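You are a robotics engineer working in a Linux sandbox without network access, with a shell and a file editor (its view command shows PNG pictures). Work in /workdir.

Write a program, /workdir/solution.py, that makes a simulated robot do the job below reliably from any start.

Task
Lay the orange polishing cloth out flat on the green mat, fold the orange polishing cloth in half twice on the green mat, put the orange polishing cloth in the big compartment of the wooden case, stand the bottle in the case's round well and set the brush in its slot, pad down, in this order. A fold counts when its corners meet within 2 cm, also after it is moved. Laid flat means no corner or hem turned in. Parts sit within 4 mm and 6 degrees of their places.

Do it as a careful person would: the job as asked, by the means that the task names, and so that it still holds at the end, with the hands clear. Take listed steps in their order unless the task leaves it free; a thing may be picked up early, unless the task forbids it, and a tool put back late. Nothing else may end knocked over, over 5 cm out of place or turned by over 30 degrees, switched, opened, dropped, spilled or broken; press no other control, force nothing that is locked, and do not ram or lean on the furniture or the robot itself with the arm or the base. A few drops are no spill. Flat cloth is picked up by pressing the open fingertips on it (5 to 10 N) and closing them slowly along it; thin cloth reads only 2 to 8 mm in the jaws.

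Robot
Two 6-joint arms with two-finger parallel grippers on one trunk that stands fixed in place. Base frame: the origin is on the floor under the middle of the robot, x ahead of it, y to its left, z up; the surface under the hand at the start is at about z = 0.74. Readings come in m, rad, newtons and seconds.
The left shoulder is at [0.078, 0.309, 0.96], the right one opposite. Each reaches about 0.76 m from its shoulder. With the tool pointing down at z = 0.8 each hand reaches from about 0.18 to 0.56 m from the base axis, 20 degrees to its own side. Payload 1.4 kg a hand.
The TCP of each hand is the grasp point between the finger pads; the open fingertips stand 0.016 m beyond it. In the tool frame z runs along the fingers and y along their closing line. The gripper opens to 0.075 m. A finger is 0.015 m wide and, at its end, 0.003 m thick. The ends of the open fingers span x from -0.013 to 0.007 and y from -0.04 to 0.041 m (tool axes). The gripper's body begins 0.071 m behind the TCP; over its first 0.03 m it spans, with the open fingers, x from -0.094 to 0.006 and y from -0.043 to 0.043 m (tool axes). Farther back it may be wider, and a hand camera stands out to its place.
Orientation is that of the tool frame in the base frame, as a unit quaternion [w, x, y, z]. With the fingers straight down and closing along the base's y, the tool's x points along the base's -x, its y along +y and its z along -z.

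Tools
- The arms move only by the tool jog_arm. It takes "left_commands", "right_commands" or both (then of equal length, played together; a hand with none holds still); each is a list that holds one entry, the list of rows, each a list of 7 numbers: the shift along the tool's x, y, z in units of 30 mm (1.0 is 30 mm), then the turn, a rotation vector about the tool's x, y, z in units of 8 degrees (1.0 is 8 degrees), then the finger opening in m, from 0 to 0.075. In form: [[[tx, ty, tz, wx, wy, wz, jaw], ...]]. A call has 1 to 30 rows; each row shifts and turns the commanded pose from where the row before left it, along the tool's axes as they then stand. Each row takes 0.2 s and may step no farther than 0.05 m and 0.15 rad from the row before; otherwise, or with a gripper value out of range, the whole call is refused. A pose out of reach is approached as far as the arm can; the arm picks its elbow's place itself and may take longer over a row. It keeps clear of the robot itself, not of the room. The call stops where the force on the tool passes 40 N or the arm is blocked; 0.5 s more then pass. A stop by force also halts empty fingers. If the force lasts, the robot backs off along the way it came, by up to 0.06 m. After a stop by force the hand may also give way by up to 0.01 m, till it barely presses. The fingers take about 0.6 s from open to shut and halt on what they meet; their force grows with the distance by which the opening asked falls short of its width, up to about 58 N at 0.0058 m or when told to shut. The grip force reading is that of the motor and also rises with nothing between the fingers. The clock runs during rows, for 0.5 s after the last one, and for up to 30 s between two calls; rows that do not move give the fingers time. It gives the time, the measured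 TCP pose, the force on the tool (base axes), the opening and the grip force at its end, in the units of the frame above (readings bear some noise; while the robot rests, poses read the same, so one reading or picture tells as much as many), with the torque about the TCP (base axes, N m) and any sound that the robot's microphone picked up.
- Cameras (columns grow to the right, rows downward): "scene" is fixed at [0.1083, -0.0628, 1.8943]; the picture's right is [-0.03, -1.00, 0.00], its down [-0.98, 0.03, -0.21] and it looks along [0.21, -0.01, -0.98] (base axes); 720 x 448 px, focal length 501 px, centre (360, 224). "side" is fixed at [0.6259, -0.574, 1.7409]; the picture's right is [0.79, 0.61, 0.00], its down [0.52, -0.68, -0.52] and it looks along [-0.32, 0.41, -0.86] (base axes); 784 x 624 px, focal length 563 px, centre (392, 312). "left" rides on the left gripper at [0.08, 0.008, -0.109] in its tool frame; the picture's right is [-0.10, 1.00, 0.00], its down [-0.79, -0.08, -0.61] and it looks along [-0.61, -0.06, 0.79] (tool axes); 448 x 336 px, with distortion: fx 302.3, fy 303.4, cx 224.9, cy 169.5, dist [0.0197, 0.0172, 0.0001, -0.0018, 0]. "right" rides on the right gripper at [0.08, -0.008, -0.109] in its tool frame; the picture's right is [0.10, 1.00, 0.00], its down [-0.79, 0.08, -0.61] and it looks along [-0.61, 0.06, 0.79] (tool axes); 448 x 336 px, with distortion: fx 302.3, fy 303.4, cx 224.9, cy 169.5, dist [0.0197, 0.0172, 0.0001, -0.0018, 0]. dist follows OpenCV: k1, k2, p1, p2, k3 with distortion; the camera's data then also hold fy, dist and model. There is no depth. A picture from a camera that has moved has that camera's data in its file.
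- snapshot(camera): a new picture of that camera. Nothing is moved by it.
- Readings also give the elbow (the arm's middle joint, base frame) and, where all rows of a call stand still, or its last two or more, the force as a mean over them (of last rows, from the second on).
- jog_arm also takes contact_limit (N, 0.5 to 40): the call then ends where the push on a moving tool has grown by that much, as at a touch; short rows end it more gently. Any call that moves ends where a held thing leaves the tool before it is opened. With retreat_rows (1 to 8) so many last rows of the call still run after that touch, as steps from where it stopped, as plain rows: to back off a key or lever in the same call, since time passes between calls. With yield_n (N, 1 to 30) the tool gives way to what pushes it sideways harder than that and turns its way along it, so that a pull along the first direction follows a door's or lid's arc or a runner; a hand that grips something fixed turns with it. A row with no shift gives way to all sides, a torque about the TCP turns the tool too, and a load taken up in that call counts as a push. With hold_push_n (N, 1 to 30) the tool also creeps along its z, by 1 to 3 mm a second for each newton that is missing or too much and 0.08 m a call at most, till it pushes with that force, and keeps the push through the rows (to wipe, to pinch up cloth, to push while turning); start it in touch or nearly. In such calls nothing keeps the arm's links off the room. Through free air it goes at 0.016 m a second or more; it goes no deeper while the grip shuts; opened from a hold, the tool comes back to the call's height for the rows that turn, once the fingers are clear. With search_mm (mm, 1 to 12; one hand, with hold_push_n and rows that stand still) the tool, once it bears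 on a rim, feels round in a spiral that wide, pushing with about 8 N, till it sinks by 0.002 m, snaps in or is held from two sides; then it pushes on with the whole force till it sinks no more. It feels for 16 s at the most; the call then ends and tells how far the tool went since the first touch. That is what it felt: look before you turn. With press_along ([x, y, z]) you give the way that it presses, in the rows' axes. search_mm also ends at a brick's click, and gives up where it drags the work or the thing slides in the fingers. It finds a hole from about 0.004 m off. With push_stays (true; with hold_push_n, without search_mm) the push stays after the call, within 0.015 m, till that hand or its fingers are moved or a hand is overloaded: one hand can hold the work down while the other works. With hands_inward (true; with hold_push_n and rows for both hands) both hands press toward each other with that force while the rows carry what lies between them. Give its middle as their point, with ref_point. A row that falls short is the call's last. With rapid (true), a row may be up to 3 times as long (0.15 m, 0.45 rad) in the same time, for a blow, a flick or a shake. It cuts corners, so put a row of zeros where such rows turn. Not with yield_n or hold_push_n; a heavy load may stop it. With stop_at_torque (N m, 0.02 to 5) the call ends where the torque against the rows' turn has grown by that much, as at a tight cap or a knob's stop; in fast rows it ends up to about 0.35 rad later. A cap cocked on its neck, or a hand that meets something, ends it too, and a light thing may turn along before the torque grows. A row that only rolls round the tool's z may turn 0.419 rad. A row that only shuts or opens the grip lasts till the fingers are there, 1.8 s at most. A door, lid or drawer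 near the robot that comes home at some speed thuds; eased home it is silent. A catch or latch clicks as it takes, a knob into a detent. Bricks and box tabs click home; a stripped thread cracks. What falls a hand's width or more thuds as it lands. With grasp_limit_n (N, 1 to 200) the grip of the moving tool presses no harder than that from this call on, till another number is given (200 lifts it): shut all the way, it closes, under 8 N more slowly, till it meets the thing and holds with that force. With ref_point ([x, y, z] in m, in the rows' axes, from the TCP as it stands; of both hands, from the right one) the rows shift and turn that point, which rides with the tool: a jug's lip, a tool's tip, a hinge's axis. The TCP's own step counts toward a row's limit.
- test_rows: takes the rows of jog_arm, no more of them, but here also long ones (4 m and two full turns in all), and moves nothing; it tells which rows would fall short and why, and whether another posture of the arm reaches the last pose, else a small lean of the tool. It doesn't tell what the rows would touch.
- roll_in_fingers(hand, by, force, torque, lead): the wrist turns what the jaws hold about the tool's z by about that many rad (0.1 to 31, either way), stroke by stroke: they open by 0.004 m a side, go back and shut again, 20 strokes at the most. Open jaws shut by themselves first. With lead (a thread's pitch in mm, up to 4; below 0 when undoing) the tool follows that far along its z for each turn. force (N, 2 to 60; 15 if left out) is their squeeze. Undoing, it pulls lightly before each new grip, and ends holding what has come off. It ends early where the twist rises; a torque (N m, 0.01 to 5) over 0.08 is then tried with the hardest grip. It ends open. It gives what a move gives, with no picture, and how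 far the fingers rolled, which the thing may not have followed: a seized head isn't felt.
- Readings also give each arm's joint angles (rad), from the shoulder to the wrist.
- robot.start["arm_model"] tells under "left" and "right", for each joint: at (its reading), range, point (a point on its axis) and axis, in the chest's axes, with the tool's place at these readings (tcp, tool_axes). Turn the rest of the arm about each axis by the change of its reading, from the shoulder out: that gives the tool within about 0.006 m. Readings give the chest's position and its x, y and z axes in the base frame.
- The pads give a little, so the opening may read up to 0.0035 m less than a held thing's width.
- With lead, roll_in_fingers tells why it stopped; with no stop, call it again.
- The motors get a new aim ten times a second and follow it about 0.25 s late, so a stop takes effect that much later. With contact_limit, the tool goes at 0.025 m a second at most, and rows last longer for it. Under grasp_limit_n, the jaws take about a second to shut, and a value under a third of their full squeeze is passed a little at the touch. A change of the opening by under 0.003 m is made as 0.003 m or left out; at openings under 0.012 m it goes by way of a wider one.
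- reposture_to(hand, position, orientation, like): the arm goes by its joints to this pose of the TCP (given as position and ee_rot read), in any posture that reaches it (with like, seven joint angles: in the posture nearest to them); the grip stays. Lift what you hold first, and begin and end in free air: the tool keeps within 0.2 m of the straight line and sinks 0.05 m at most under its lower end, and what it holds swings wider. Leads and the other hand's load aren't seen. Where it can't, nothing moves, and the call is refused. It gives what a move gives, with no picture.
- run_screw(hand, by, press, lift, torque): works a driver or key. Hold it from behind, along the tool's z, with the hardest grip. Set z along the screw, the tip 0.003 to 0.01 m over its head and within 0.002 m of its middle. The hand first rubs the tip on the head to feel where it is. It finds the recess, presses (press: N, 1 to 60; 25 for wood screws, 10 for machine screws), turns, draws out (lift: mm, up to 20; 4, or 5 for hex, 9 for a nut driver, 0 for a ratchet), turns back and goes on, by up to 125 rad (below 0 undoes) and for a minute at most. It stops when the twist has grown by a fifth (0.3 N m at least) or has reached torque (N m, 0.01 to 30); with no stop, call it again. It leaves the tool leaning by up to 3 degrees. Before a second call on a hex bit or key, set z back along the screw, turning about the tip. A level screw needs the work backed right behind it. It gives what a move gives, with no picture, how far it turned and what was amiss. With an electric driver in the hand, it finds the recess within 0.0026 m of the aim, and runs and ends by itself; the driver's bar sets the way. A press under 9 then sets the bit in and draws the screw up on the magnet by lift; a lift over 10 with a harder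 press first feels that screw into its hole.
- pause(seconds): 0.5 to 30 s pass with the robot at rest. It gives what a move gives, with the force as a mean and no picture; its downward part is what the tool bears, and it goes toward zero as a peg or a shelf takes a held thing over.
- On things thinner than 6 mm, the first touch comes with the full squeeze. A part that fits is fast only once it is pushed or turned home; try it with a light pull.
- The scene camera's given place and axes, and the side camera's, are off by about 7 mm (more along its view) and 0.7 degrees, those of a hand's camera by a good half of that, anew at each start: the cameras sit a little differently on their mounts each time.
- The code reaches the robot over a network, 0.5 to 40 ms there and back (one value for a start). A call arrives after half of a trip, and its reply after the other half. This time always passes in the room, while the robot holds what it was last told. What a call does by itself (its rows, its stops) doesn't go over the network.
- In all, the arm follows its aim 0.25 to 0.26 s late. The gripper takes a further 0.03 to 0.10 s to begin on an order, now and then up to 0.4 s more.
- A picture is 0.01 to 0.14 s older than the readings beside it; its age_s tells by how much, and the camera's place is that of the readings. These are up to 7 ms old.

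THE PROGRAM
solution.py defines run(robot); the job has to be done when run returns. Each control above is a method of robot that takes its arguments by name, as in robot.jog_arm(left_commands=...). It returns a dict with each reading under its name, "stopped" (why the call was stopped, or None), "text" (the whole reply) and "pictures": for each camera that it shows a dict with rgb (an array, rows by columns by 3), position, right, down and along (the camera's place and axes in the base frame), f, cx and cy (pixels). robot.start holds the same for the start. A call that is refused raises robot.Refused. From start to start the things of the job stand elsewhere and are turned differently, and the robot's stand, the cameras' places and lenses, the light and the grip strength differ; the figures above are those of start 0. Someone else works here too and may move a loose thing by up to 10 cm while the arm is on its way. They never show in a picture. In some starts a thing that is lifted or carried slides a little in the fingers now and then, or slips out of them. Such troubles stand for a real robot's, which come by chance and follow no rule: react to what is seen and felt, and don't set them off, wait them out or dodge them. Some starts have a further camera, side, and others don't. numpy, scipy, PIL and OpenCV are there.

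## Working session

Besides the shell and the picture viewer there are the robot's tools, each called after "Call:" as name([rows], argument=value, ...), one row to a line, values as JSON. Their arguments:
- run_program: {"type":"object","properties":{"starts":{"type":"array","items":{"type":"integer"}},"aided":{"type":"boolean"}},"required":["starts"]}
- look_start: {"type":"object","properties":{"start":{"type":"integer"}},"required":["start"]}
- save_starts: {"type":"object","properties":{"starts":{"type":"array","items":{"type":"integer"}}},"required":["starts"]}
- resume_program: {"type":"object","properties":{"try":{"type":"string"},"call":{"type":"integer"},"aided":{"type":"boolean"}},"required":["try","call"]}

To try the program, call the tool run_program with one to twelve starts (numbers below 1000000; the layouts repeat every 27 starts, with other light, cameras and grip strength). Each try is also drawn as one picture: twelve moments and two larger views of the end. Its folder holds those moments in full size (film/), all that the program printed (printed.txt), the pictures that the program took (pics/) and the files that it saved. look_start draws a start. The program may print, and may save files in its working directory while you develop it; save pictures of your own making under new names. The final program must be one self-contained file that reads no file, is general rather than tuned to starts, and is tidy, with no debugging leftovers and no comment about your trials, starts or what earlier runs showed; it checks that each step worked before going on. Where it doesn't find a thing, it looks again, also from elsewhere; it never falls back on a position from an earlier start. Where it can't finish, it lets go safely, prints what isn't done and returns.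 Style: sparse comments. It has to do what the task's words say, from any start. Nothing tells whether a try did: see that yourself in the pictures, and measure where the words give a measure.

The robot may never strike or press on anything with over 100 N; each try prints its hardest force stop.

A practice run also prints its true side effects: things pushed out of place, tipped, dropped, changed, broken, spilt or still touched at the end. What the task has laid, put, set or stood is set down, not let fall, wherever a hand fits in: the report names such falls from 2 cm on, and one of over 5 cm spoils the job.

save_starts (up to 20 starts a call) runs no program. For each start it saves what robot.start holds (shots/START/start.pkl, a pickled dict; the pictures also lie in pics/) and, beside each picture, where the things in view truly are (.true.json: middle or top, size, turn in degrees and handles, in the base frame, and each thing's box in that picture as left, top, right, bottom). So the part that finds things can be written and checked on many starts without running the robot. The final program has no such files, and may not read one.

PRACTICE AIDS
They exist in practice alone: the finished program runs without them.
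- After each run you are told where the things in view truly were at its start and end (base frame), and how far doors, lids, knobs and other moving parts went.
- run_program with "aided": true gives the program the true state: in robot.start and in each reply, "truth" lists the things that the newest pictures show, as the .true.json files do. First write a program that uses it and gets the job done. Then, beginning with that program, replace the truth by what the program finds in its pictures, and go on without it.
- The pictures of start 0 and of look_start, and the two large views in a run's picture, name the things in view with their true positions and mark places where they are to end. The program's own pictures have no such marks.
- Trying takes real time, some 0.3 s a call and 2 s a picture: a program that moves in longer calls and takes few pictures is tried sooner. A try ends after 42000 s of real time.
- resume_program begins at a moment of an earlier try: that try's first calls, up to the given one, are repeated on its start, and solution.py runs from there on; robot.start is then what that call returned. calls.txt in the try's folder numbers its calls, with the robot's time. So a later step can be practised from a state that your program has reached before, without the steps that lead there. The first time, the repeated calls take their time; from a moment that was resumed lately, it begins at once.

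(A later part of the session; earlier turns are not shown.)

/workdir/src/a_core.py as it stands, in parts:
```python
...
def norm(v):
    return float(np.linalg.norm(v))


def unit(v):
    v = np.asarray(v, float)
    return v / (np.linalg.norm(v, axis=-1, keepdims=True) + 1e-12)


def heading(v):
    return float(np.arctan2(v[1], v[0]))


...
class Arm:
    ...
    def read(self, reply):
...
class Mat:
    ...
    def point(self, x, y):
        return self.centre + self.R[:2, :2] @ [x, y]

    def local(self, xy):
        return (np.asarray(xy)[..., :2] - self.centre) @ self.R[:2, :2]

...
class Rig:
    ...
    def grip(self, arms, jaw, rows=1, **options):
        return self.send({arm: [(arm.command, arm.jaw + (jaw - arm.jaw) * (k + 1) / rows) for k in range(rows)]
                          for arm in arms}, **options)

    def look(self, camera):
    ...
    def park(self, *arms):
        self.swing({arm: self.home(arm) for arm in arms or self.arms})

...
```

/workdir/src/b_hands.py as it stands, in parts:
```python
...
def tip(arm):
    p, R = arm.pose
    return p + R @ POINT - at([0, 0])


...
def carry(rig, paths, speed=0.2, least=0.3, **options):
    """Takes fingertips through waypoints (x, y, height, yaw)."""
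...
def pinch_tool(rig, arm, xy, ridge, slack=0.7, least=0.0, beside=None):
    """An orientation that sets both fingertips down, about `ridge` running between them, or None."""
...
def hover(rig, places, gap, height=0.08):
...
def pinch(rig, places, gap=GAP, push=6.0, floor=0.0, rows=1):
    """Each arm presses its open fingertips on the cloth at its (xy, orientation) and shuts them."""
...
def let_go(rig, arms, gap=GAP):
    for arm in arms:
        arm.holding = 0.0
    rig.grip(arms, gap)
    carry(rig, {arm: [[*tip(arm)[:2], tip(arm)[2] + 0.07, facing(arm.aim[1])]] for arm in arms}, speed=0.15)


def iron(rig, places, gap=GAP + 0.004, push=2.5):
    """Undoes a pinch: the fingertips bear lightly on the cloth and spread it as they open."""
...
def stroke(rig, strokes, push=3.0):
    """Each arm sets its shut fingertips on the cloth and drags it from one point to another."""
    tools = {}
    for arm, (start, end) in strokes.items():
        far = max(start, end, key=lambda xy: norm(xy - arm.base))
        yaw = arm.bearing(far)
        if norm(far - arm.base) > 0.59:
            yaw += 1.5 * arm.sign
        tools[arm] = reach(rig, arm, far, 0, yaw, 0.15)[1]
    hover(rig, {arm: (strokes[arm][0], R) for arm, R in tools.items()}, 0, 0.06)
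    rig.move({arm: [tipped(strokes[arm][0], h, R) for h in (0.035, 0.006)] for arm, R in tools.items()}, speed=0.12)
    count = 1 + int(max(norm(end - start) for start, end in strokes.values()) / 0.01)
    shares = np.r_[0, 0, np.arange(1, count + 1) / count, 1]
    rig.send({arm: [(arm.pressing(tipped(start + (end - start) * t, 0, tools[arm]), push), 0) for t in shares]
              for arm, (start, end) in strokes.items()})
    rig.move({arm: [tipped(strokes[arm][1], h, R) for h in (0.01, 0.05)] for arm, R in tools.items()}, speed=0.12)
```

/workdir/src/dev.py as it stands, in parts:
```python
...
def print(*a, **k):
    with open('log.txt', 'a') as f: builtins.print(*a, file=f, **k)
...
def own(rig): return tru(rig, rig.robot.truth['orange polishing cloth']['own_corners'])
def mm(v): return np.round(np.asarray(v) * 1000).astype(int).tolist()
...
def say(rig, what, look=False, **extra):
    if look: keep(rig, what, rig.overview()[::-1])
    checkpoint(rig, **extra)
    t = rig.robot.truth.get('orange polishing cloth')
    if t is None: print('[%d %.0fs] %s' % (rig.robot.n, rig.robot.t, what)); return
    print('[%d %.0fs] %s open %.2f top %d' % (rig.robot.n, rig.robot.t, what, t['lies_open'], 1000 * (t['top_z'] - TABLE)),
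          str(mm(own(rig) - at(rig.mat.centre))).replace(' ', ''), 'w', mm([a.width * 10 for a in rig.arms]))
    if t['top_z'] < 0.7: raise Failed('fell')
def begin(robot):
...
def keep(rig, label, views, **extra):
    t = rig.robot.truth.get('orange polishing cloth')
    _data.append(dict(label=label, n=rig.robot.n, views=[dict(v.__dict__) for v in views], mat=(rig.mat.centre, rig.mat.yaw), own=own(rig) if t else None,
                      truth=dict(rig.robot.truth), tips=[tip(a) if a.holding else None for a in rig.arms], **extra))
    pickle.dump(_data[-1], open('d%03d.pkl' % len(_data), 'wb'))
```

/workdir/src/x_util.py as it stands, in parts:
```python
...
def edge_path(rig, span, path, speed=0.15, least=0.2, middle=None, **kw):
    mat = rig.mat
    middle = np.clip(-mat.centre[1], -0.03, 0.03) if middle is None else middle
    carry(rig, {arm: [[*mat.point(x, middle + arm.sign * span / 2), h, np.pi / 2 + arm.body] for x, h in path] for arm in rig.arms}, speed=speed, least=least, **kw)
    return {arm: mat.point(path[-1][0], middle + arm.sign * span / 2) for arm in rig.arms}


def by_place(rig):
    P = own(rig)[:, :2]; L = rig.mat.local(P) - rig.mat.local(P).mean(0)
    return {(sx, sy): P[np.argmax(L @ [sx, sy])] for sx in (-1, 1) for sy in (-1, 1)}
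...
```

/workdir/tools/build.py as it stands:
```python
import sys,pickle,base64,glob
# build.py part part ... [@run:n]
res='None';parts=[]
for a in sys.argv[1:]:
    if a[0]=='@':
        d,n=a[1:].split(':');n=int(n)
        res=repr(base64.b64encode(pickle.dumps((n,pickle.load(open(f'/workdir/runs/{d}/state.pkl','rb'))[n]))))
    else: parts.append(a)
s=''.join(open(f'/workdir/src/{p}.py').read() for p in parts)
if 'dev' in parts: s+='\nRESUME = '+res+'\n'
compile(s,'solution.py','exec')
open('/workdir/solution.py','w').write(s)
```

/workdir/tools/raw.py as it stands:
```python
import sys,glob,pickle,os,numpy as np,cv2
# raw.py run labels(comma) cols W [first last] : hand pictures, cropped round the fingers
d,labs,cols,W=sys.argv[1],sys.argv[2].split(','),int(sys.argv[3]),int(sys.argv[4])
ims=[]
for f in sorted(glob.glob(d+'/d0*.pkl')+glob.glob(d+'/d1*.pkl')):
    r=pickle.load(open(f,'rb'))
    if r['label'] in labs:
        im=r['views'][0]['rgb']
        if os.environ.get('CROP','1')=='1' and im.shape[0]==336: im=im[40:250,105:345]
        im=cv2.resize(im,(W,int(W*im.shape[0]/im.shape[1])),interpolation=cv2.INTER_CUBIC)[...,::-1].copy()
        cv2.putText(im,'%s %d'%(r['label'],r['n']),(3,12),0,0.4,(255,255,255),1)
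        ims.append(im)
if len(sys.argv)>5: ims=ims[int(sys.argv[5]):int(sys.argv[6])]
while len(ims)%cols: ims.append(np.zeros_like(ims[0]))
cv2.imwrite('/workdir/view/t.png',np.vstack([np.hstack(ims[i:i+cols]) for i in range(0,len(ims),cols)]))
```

View /workdir/view/t.png

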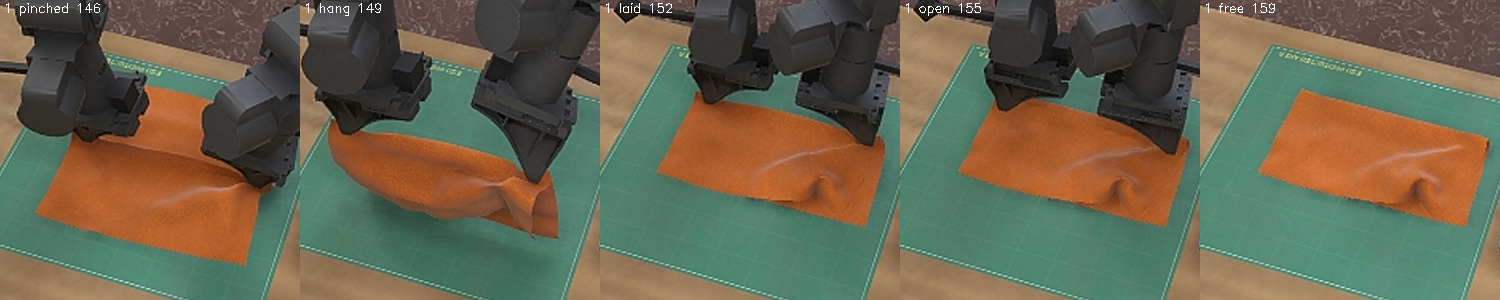

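```bash
cd /workdir && cat > src/exp15.py <<'EOF'
def main(robot):
    rig = begin(robot); mat = rig.mat
    rig.look('scene')
    span = norm(tip(rig.left) - tip(rig.right)); x, y = mat.local((tip(rig.left) + tip(rig.right)) / 2)
    print('span', span)
    for k in range(3):
        rig.grip(rig.arms, 0, 2); say(rig, 'wait', True)
    kw = dict(middle=y, least=0.2, speed=0.1)
    rig.grip(rig.arms, 0, 3, grasp_limit_n=10); say(rig, 'soft', True)
    rig.grip(rig.arms, 0, 3); say(rig, 'soft', True)
    print([a.grip for a in rig.arms])
    for d in (-0.012, 0.008, 0.016, 0):
        edge_path(rig, span + d, [(x, 0.125)], rest=3, **kw)
        say(rig, 'span %.3f' % norm(tip(rig.left) - tip(rig.right)), True)
    rig.grip(rig.arms, 0, 3); say(rig, 'wait', True)
EOF
python3 tools/build.py a_core b_hands c_see d_spread dev x_util exp15 @023_start1:149
```

```text
(no output)
```

Call:
resume_program(try="runs/023_start1", call=149, aided=true)

```text
start 1: the program ran to its end; ended at 227 s after 31 calls; force stops 0; side effects: care cloth is still touched; picture: runs/024_start1/film.png
truly, at the start (base frame, m): orange polishing cloth middle [0.497, -0.466, 0.757], its own corners [[0.425, -0.378, 0.741], [0.483, -0.442, 0.741], [0.597, -0.46, 0.741], [0.466, -0.53, 0.741]], 27% lying open; green mat top [0.525, -0.155, 0.74], turned -90.0 degrees; big compartment of the wooden case top [0.485, 0.198, 0.75], turned -90.0 degrees; cleaner bottle middle [0.554, 0.421, 0.789], turned 162.0 degrees; record brush middle [0.449, 0.332, 0.76], turned -81.0 degrees; cleaning job tray middle [0.485, 0.21, 0.747], turned -90.0 degrees; wooden case middle [0.485, 0.168, 0.758], turned -90.0 degrees
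truly, at the end (base frame, m): orange polishing cloth middle [0.588, -0.134, 0.816], its own corners [[0.58, -0.002, 0.754], [0.614, -0.016, 0.788], [0.579, -0.255, 0.755], [0.578, -0.259, 0.751]], 15% lying open; green mat top [0.525, -0.155, 0.74], turned -90.0 degrees; big compartment of the wooden case top [0.485, 0.198, 0.75], turned -90.0 degrees; cleaner bottle middle [0.554, 0.421, 0.789], turned 162.0 degrees; record brush middle [0.449, 0.332, 0.76], turned -81.0 degrees; wooden case middle [0.485, 0.168, 0.758], turned -90.0 degrees; cleaning job tray middle [0.485, 0.21, 0.747], turned -90.0 degrees
```

```bash
cd /workdir; cat runs/024_start1/log.txt | cut -c1-170; H=0.18 python3 tools/side.py 5 280 runs/024_start1
```

```text
span 0.2230123821969494
[153 216s] wait open 0.18 top 142 [[59,153,15],[86,135,50],[63,-99,21],[57,-104,17]] w [20, 20]
[156 217s] wait open 0.18 top 142 [[58,153,15],[86,134,50],[63,-99,21],[55,-104,17]] w [20, 20]
[159 218s] wait open 0.18 top 142 [[58,153,15],[86,134,50],[63,-99,21],[56,-104,17]] w [20, 20]
[162 219s] soft open 0.17 top 142 [[57,153,14],[87,134,49],[62,-99,20],[58,-104,17]] w [23, 23]
[165 220s] soft open 0.17 top 142 [[57,153,14],[86,134,49],[61,-99,20],[58,-104,17]] w [23, 23]
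[13.6, 13.4]
[168 222s] span 0.215 open 0.17 top 141 [[57,150,8],[83,141,43],[58,-104,19],[58,-107,16]] w [23, 23]
[171 223s] span 0.227 open 0.15 top 137 [[54,154,13],[86,139,46],[50,-99,13],[49,-103,9]] w [23, 23]
[174 224s] span 0.229 open 0.15 top 136 [[51,150,9],[87,138,43],[54,-100,14],[53,-106,11]] w [23, 23]
[177 226s] span 0.222 open 0.15 top 138 [[57,153,14],[92,137,48],[54,-100,15],[53,-104,11]] w [23, 23]
[180 227s] wait open 0.15 top 138 [[56,153,14],[90,138,48],[53,-100,15],[52,-104,11]] w [23, 23]
```

View /workdir/view/t.png

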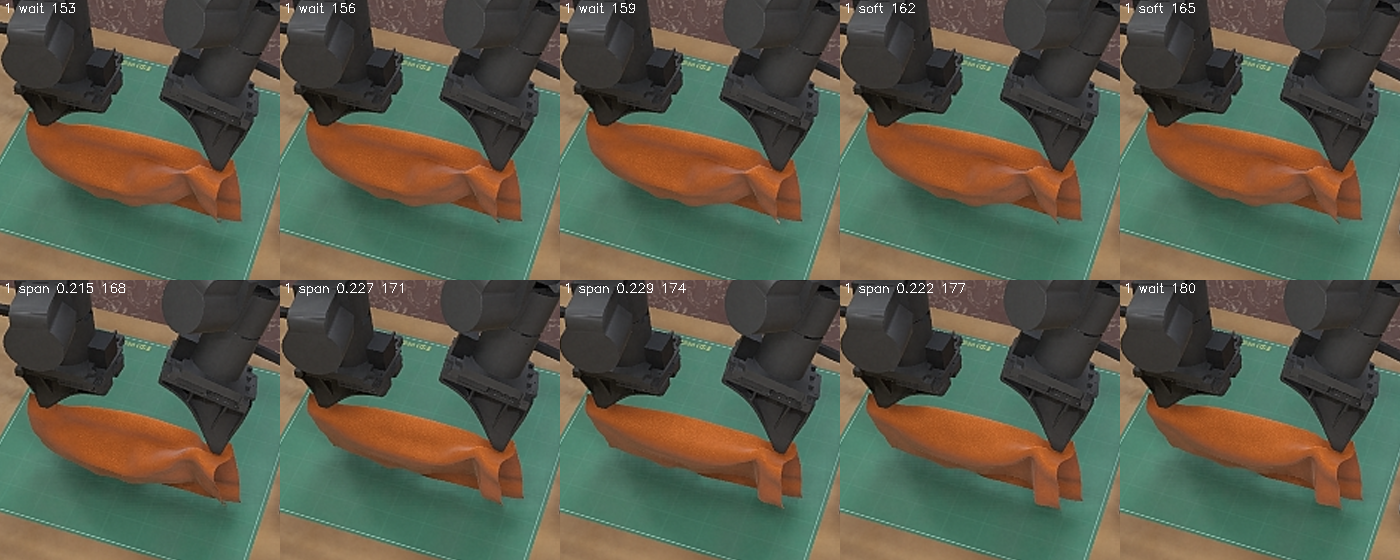

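```bash
cd /workdir && cat > src/exp16.py <<'EOF'
def main(robot):
    rig = begin(robot); mat = rig.mat
    rig.look('scene')
    # pin and smooth
    L, Rr = rig.left, rig.right
    pin, a, b = mat.point(0.02, -0.085), mat.point(0.022, 0.05), mat.point(0.025, 0.16)
    stroke(rig, {Rr: (pin, pin), L: (a, b)}, {Rr: 8, L: 2})
    rig.park(); say(rig, 'smooth', True)
    P = own(rig)[:, :2]
    arm = Rr
    spot = P.mean(0) + [-0.062, 0]
    R = pinch_tool(rig, arm, spot, 0, 0.0)
    hover(rig, {arm: (spot, R)}, 0.075)
    ok = pinch(rig, {arm: (spot, R)}, 0.075, push=12, rows=8)
    say(rig, 'pinched', True)
    carry(rig, {arm: [[*spot, 0.115, 0]]}, speed=0.1, least=0, rest=2)
    say(rig, 'lifted', True)
    carry(rig, {arm: [[*(spot + [0, 0.05]), 0.07, 0], [*(spot + [0, 0.12]), 0.012, 0]]}, speed=0.1, least=0)
    say(rig, 'down', True)
    let_go(rig, [arm])
    rig.park(); say(rig, 'free', True)
EOF
python3 - <<'EOF'
s=open('/workdir/src/b_hands.py').read()
s=s.replace("tools[arm]), push), 0)","tools[arm]), push[arm]), 0)").replace("    tools = {}\n","    tools = {}\n    push = push if isinstance(push, dict) else dict.fromkeys(strokes, push)\n")
open('/workdir/src/b_hands.py','w').write(s)
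EOF
python3 tools/build.py a_core b_hands c_see d_spread dev x_util exp16 @023_start1:159
```

```text
(no output)
```

Call:
resume_program(try="runs/023_start1", call=159, aided=true)

```text
start 1: the program ran to its end; ended at 264 s after 26 calls; force stops 0; side effects: none; picture: runs/025_start1/film.png
truly, at the start (base frame, m): orange polishing cloth middle [0.497, -0.466, 0.757], its own corners [[0.425, -0.378, 0.741], [0.483, -0.442, 0.741], [0.597, -0.46, 0.741], [0.466, -0.53, 0.741]], 27% lying open; green mat top [0.525, -0.155, 0.74], turned -90.0 degrees; big compartment of the wooden case top [0.485, 0.198, 0.75], turned -90.0 degrees; cleaner bottle middle [0.554, 0.421, 0.789], turned 162.0 degrees; record brush middle [0.449, 0.332, 0.76], turned -81.0 degrees; cleaning job tray middle [0.485, 0.21, 0.747], turned -90.0 degrees; wooden case middle [0.485, 0.168, 0.758], turned -90.0 degrees
truly, at the end (base frame, m): orange polishing cloth middle [0.504, -0.046, 0.748], its own corners [[0.555, -0.081, 0.741], [0.569, -0.082, 0.743], [0.566, -0.097, 0.756], [0.563, -0.1, 0.758]], 24% lying open; green mat top [0.525, -0.155, 0.74], turned -90.0 degrees; big compartment of the wooden case top [0.485, 0.198, 0.75], turned -90.0 degrees; cleaner bottle middle [0.554, 0.421, 0.789], turned 162.0 degrees; record brush middle [0.449, 0.332, 0.76], turned -81.0 degrees; cleaning job tray middle [0.485, 0.21, 0.747], turned -90.0 degrees; wooden case middle [0.485, 0.168, 0.758], turned -90.0 degrees
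```

```bash
cd /workdir; cat runs/025_start1/log.txt | cut -c1-170; H=0.18 python3 tools/side.py 5 300 runs/025_start1
```

```text
[167 239s] smooth open 0.50 top 11 [[35,156,1],[28,148,2],[37,-104,2],[37,-102,1]] w [0, 0]
[174 254s] pinched open 0.40 top 47 [[28,140,1],[27,119,3],[34,-68,2],[32,-72,2]] w [0, 23]
[177 256s] lifted open 0.11 top 147 [[25,63,1],[35,40,23],[40,15,28],[31,11,18]] w [0, 23]
[180 258s] down open 0.20 top 52 [[30,74,1],[44,73,3],[41,58,16],[38,55,18]] w [0, 23]
[185 264s] free open 0.24 top 32 [[30,74,1],[44,73,3],[41,58,16],[38,55,18]] w [0, 456]
```

View /workdir/view/t.png

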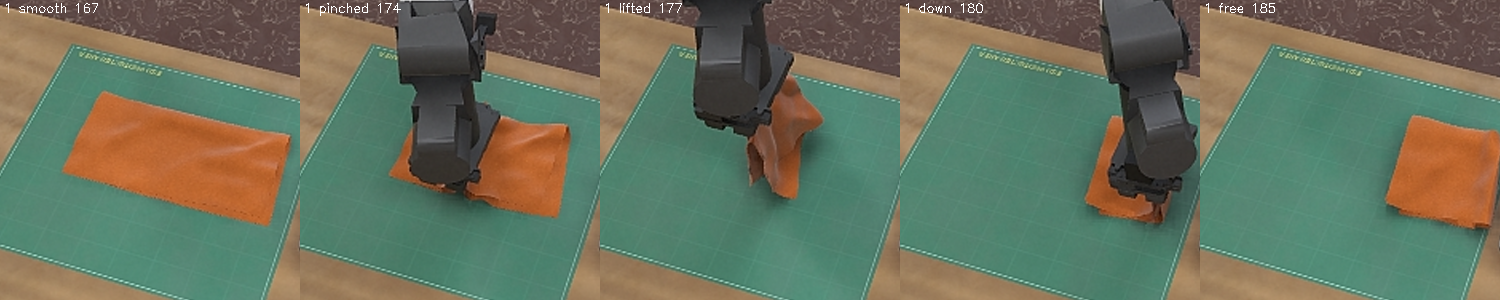

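```bash
cd /workdir && cat > src/exp17.py <<'EOF'
def restore(rig):
    mat = rig.mat
    for k in (1, -1):
        rig.look('scene'); C = by_place(rig)
        strokes = {}
        for arm, key in ((rig.left, (-k, 1)), (rig.right, (k, -1))):
            goal = mat.point(key[0] * 0.127 - 0.005, key[1] * 0.127 + 0.02)
            inset = -np.array(key) * 0.015
            strokes[arm] = C[key] + inset, goal + inset
        if max(norm(a - b) for a, b in strokes.values()) > 0.008:
            stroke(rig, strokes); rig.park()
def main(robot):
    rig = begin(robot); mat = rig.mat
    rig.look('scene')
    for gap, push, rows in product((0.032, 0.04), (5, 10), (1, 6, 1, 6)):
        C = by_place(rig); places = {}
        for arm in rig.arms:
            inward = unit([1, -arm.sign])
            spot = C[-1, arm.sign] + inward * (gap / 2 + 0.009)
            places[arm] = spot, pinch_tool(rig, arm, spot, heading(inward), 0.1, least=0.3)
        hover(rig, places, gap)
        pinch(rig, places, gap, push, rows=rows)
        w = [a.width for a in rig.arms]
        keep(rig, 'held', [rig.look(rig.left)]); keep(rig, 'held', [rig.look(rig.right)])
        iron(rig, places, gap + 0.004)
        rig.park(); rig.look('scene'); D = by_place(rig)
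        print('T gap %d push %d rows %d w %s moved %s' % (gap * 1000, push, rows, mm(np.array(w) * 10), mm([D[-1, s] - C[-1, s] for s in (1, -1)])))
        restore(rig); rig.look('scene')
        if rig.robot.truth['orange polishing cloth']['lies_open'] < 0.9: say(rig, 'spoilt', True); return
EOF
python3 tools/build.py a_core b_hands c_see d_spread dev x_util exp17 @020_start1:138
```

```text
(no output)
```

Call:
resume_program(try="runs/020_start1", call=138, aided=true)

```text
start 1: the program ran to its end; ended at 902 s after 414 calls; force stops 1, the hardest at 40 N; side effects: none; picture: runs/026_start1/film.png
truly, at the start (base frame, m): orange polishing cloth middle [0.497, -0.466, 0.757], its own corners [[0.425, -0.378, 0.741], [0.483, -0.442, 0.741], [0.597, -0.46, 0.741], [0.466, -0.53, 0.741]], 27% lying open; green mat top [0.525, -0.155, 0.74], turned -90.0 degrees; big compartment of the wooden case top [0.485, 0.198, 0.75], turned -90.0 degrees; cleaner bottle middle [0.554, 0.421, 0.789], turned 162.0 degrees; record brush middle [0.449, 0.332, 0.76], turned -81.0 degrees; cleaning job tray middle [0.485, 0.21, 0.747], turned -90.0 degrees; wooden case middle [0.485, 0.168, 0.758], turned -90.0 degrees
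truly, at the end (base frame, m): orange polishing cloth middle [0.517, -0.138, 0.741], its own corners [[0.389, -0.012, 0.746], [0.646, -0.013, 0.741], [0.644, -0.267, 0.741], [0.392, -0.262, 0.741]], 98% lying open; green mat top [0.525, -0.155, 0.74], turned -90.0 degrees; big compartment of the wooden case top [0.485, 0.198, 0.75], turned -90.0 degrees; cleaner bottle middle [0.554, 0.421, 0.789], turned 162.0 degrees; record brush middle [0.449, 0.332, 0.76], turned -81.0 degrees; cleaning job tray middle [0.485, 0.21, 0.747], turned -90.0 degrees; wooden case middle [0.485, 0.168, 0.758], turned -90.0 degrees
```

```bash
cd /workdir; cat runs/026_start1/log.txt | cut -c1-170; python3 tools/raw.py runs/026_start1 held 8 170
```

```text
T gap 32 push 5 rows 1 w [20, 0] moved [[0, -2], [-7, 5]]
T gap 32 push 5 rows 6 w [16, 0] moved [[-3, 3], [-7, -2]]
T gap 32 push 5 rows 1 w [16, 0] moved [[-5, 1], [-10, 8]]
T gap 32 push 5 rows 6 w [16, 0] moved [[-2, 1], [-12, 0]]
T gap 32 push 10 rows 1 w [16, 0] moved [[-4, -2], [-10, 2]]
T gap 32 push 10 rows 6 w [16, 0] moved [[-6, -1], [-6, 5]]
T gap 32 push 10 rows 1 w [16, 0] moved [[-3, -3], [-10, 1]]
T gap 32 push 10 rows 6 w [16, 0] moved [[-4, 1], [-8, 3]]
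   ! stopped 338 stopped in row 3 (right hand): the force on the tool passed its limit at 40 N (the readings are from after the stop); the commanded pose is now the measu
T gap 40 push 5 rows 1 w [20, 16] moved [[-10, -9], [-11, 2]]
T gap 40 push 5 rows 6 w [20, 16] moved [[-8, -7], [-8, 3]]
T gap 40 push 5 rows 1 w [16, 16] moved [[-7, -6], [-10, 3]]
T gap 40 push 5 rows 6 w [20, 0] moved [[2, -5], [-8, -2]]
   ! stopped 456 stopped in row 4 (right hand): the held thing left the tool; the commanded pose is now the measured one
T gap 40 push 10 rows 1 w [20, 0] moved [[-2, 4], [-12, 6]]
T gap 40 push 10 rows 6 w [20, 0] moved [[-13, -5], [-5, 3]]
   ! stopped 509 stopped in row 4 (right hand): the held thing left the tool; the commanded pose is now the measured one
T gap 40 push 10 rows 1 w [20, 0] moved [[4, 7], [-19, 11]]
T gap 40 push 10 rows 6 w [20, 16] moved [[-9, -13], [-1, 0]]
```

View /workdir/view/t.png

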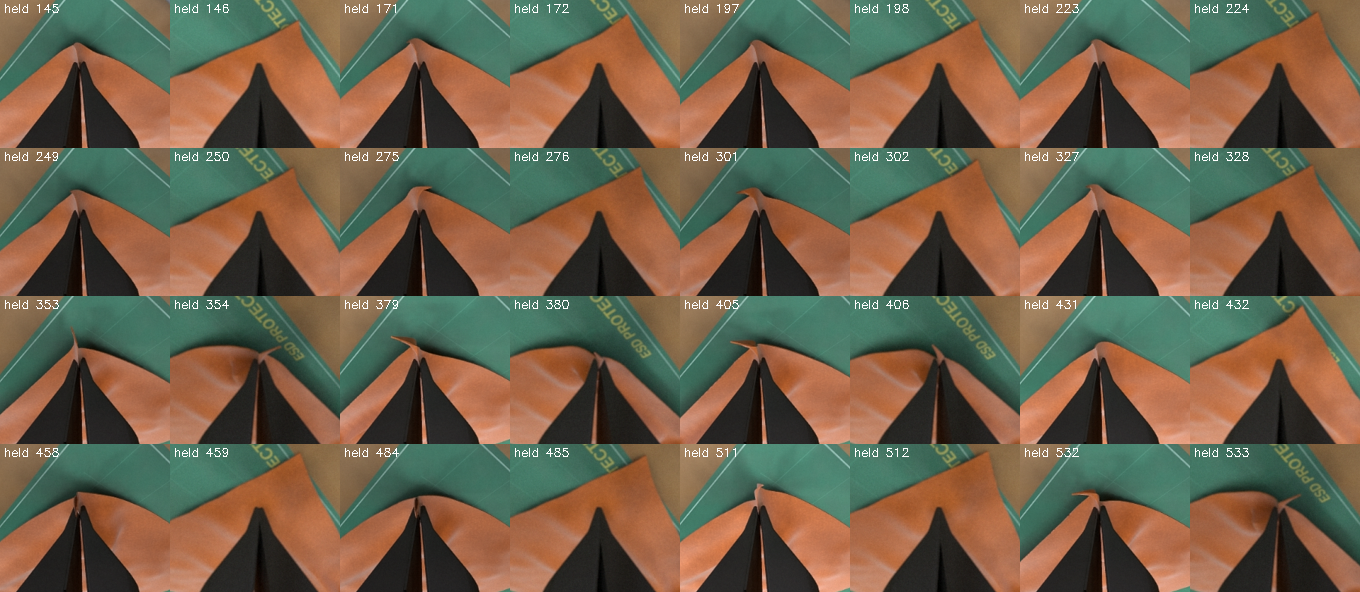

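```bash
cd /workdir && grep -n "" runs/026_start1/calls.txt | sed -n 1,6p | cut -c1-250; grep -E "^ *(27[0-9]|28[0-9]) " runs/026_start1/calls.txt | cut -c1-200; cat runs/026_start1/printed.txt | head; grep -n -i "force\|stop" runs/026_start1/calls.txt | head | cut -c1-300
```

```text
1:1 2.0 s jog_arm
2:2 2.0 s snapshot
3:3 2.0 s snapshot
4:4 6.6 s jog_arm
5:5 6.6 s snapshot
6:6 8.5 s jog_arm
270 411.3 s jog_arm
271 412.7 s jog_arm
272 414.0 s jog_arm
273 417.1 s jog_arm
274 418.7 s jog_arm
275 418.7 s snapshot
276 418.7 s snapshot
277 419.5 s jog_arm
278 420.4 s jog_arm
279 421.5 s jog_arm
280 422.9 s jog_arm
281 426.6 s jog_arm
282 426.6 s snapshot
283 426.7 s snapshot
284 430.5 s jog_arm
285 431.9 s jog_arm
286 433.5 s jog_arm
287 434.8 s jog_arm
288 438.6 s jog_arm
289 438.6 s snapshot
```

```bash
cd /workdir && sed -n 326,348p runs/026_start1/calls.txt | tr '\n' ';'
```

```text
326 503.9 s jog_arm;327 503.9 s snapshot;328 503.9 s snapshot;329 504.6 s jog_arm;330 505.6 s jog_arm;331 507.1 s jog_arm;332 508.5 s jog_arm;333 512.2 s jog_arm;334 512.2 s snapshot;335 512.2 s snapshot;336 516.0 s jog_arm;337 517.4 s jog_arm;338 518.3 s jog_arm;339 519.5 s jog_arm;340 523.2 s jog_arm;341 523.2 s snapshot;342 527.2 s jog_arm;343 528.5 s jog_arm;344 530.0 s jog_arm;345 531.4 s jog_arm;346 535.3 s jog_arm;347 535.3 s snapshot;348 539.1 s jog_arm;
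```

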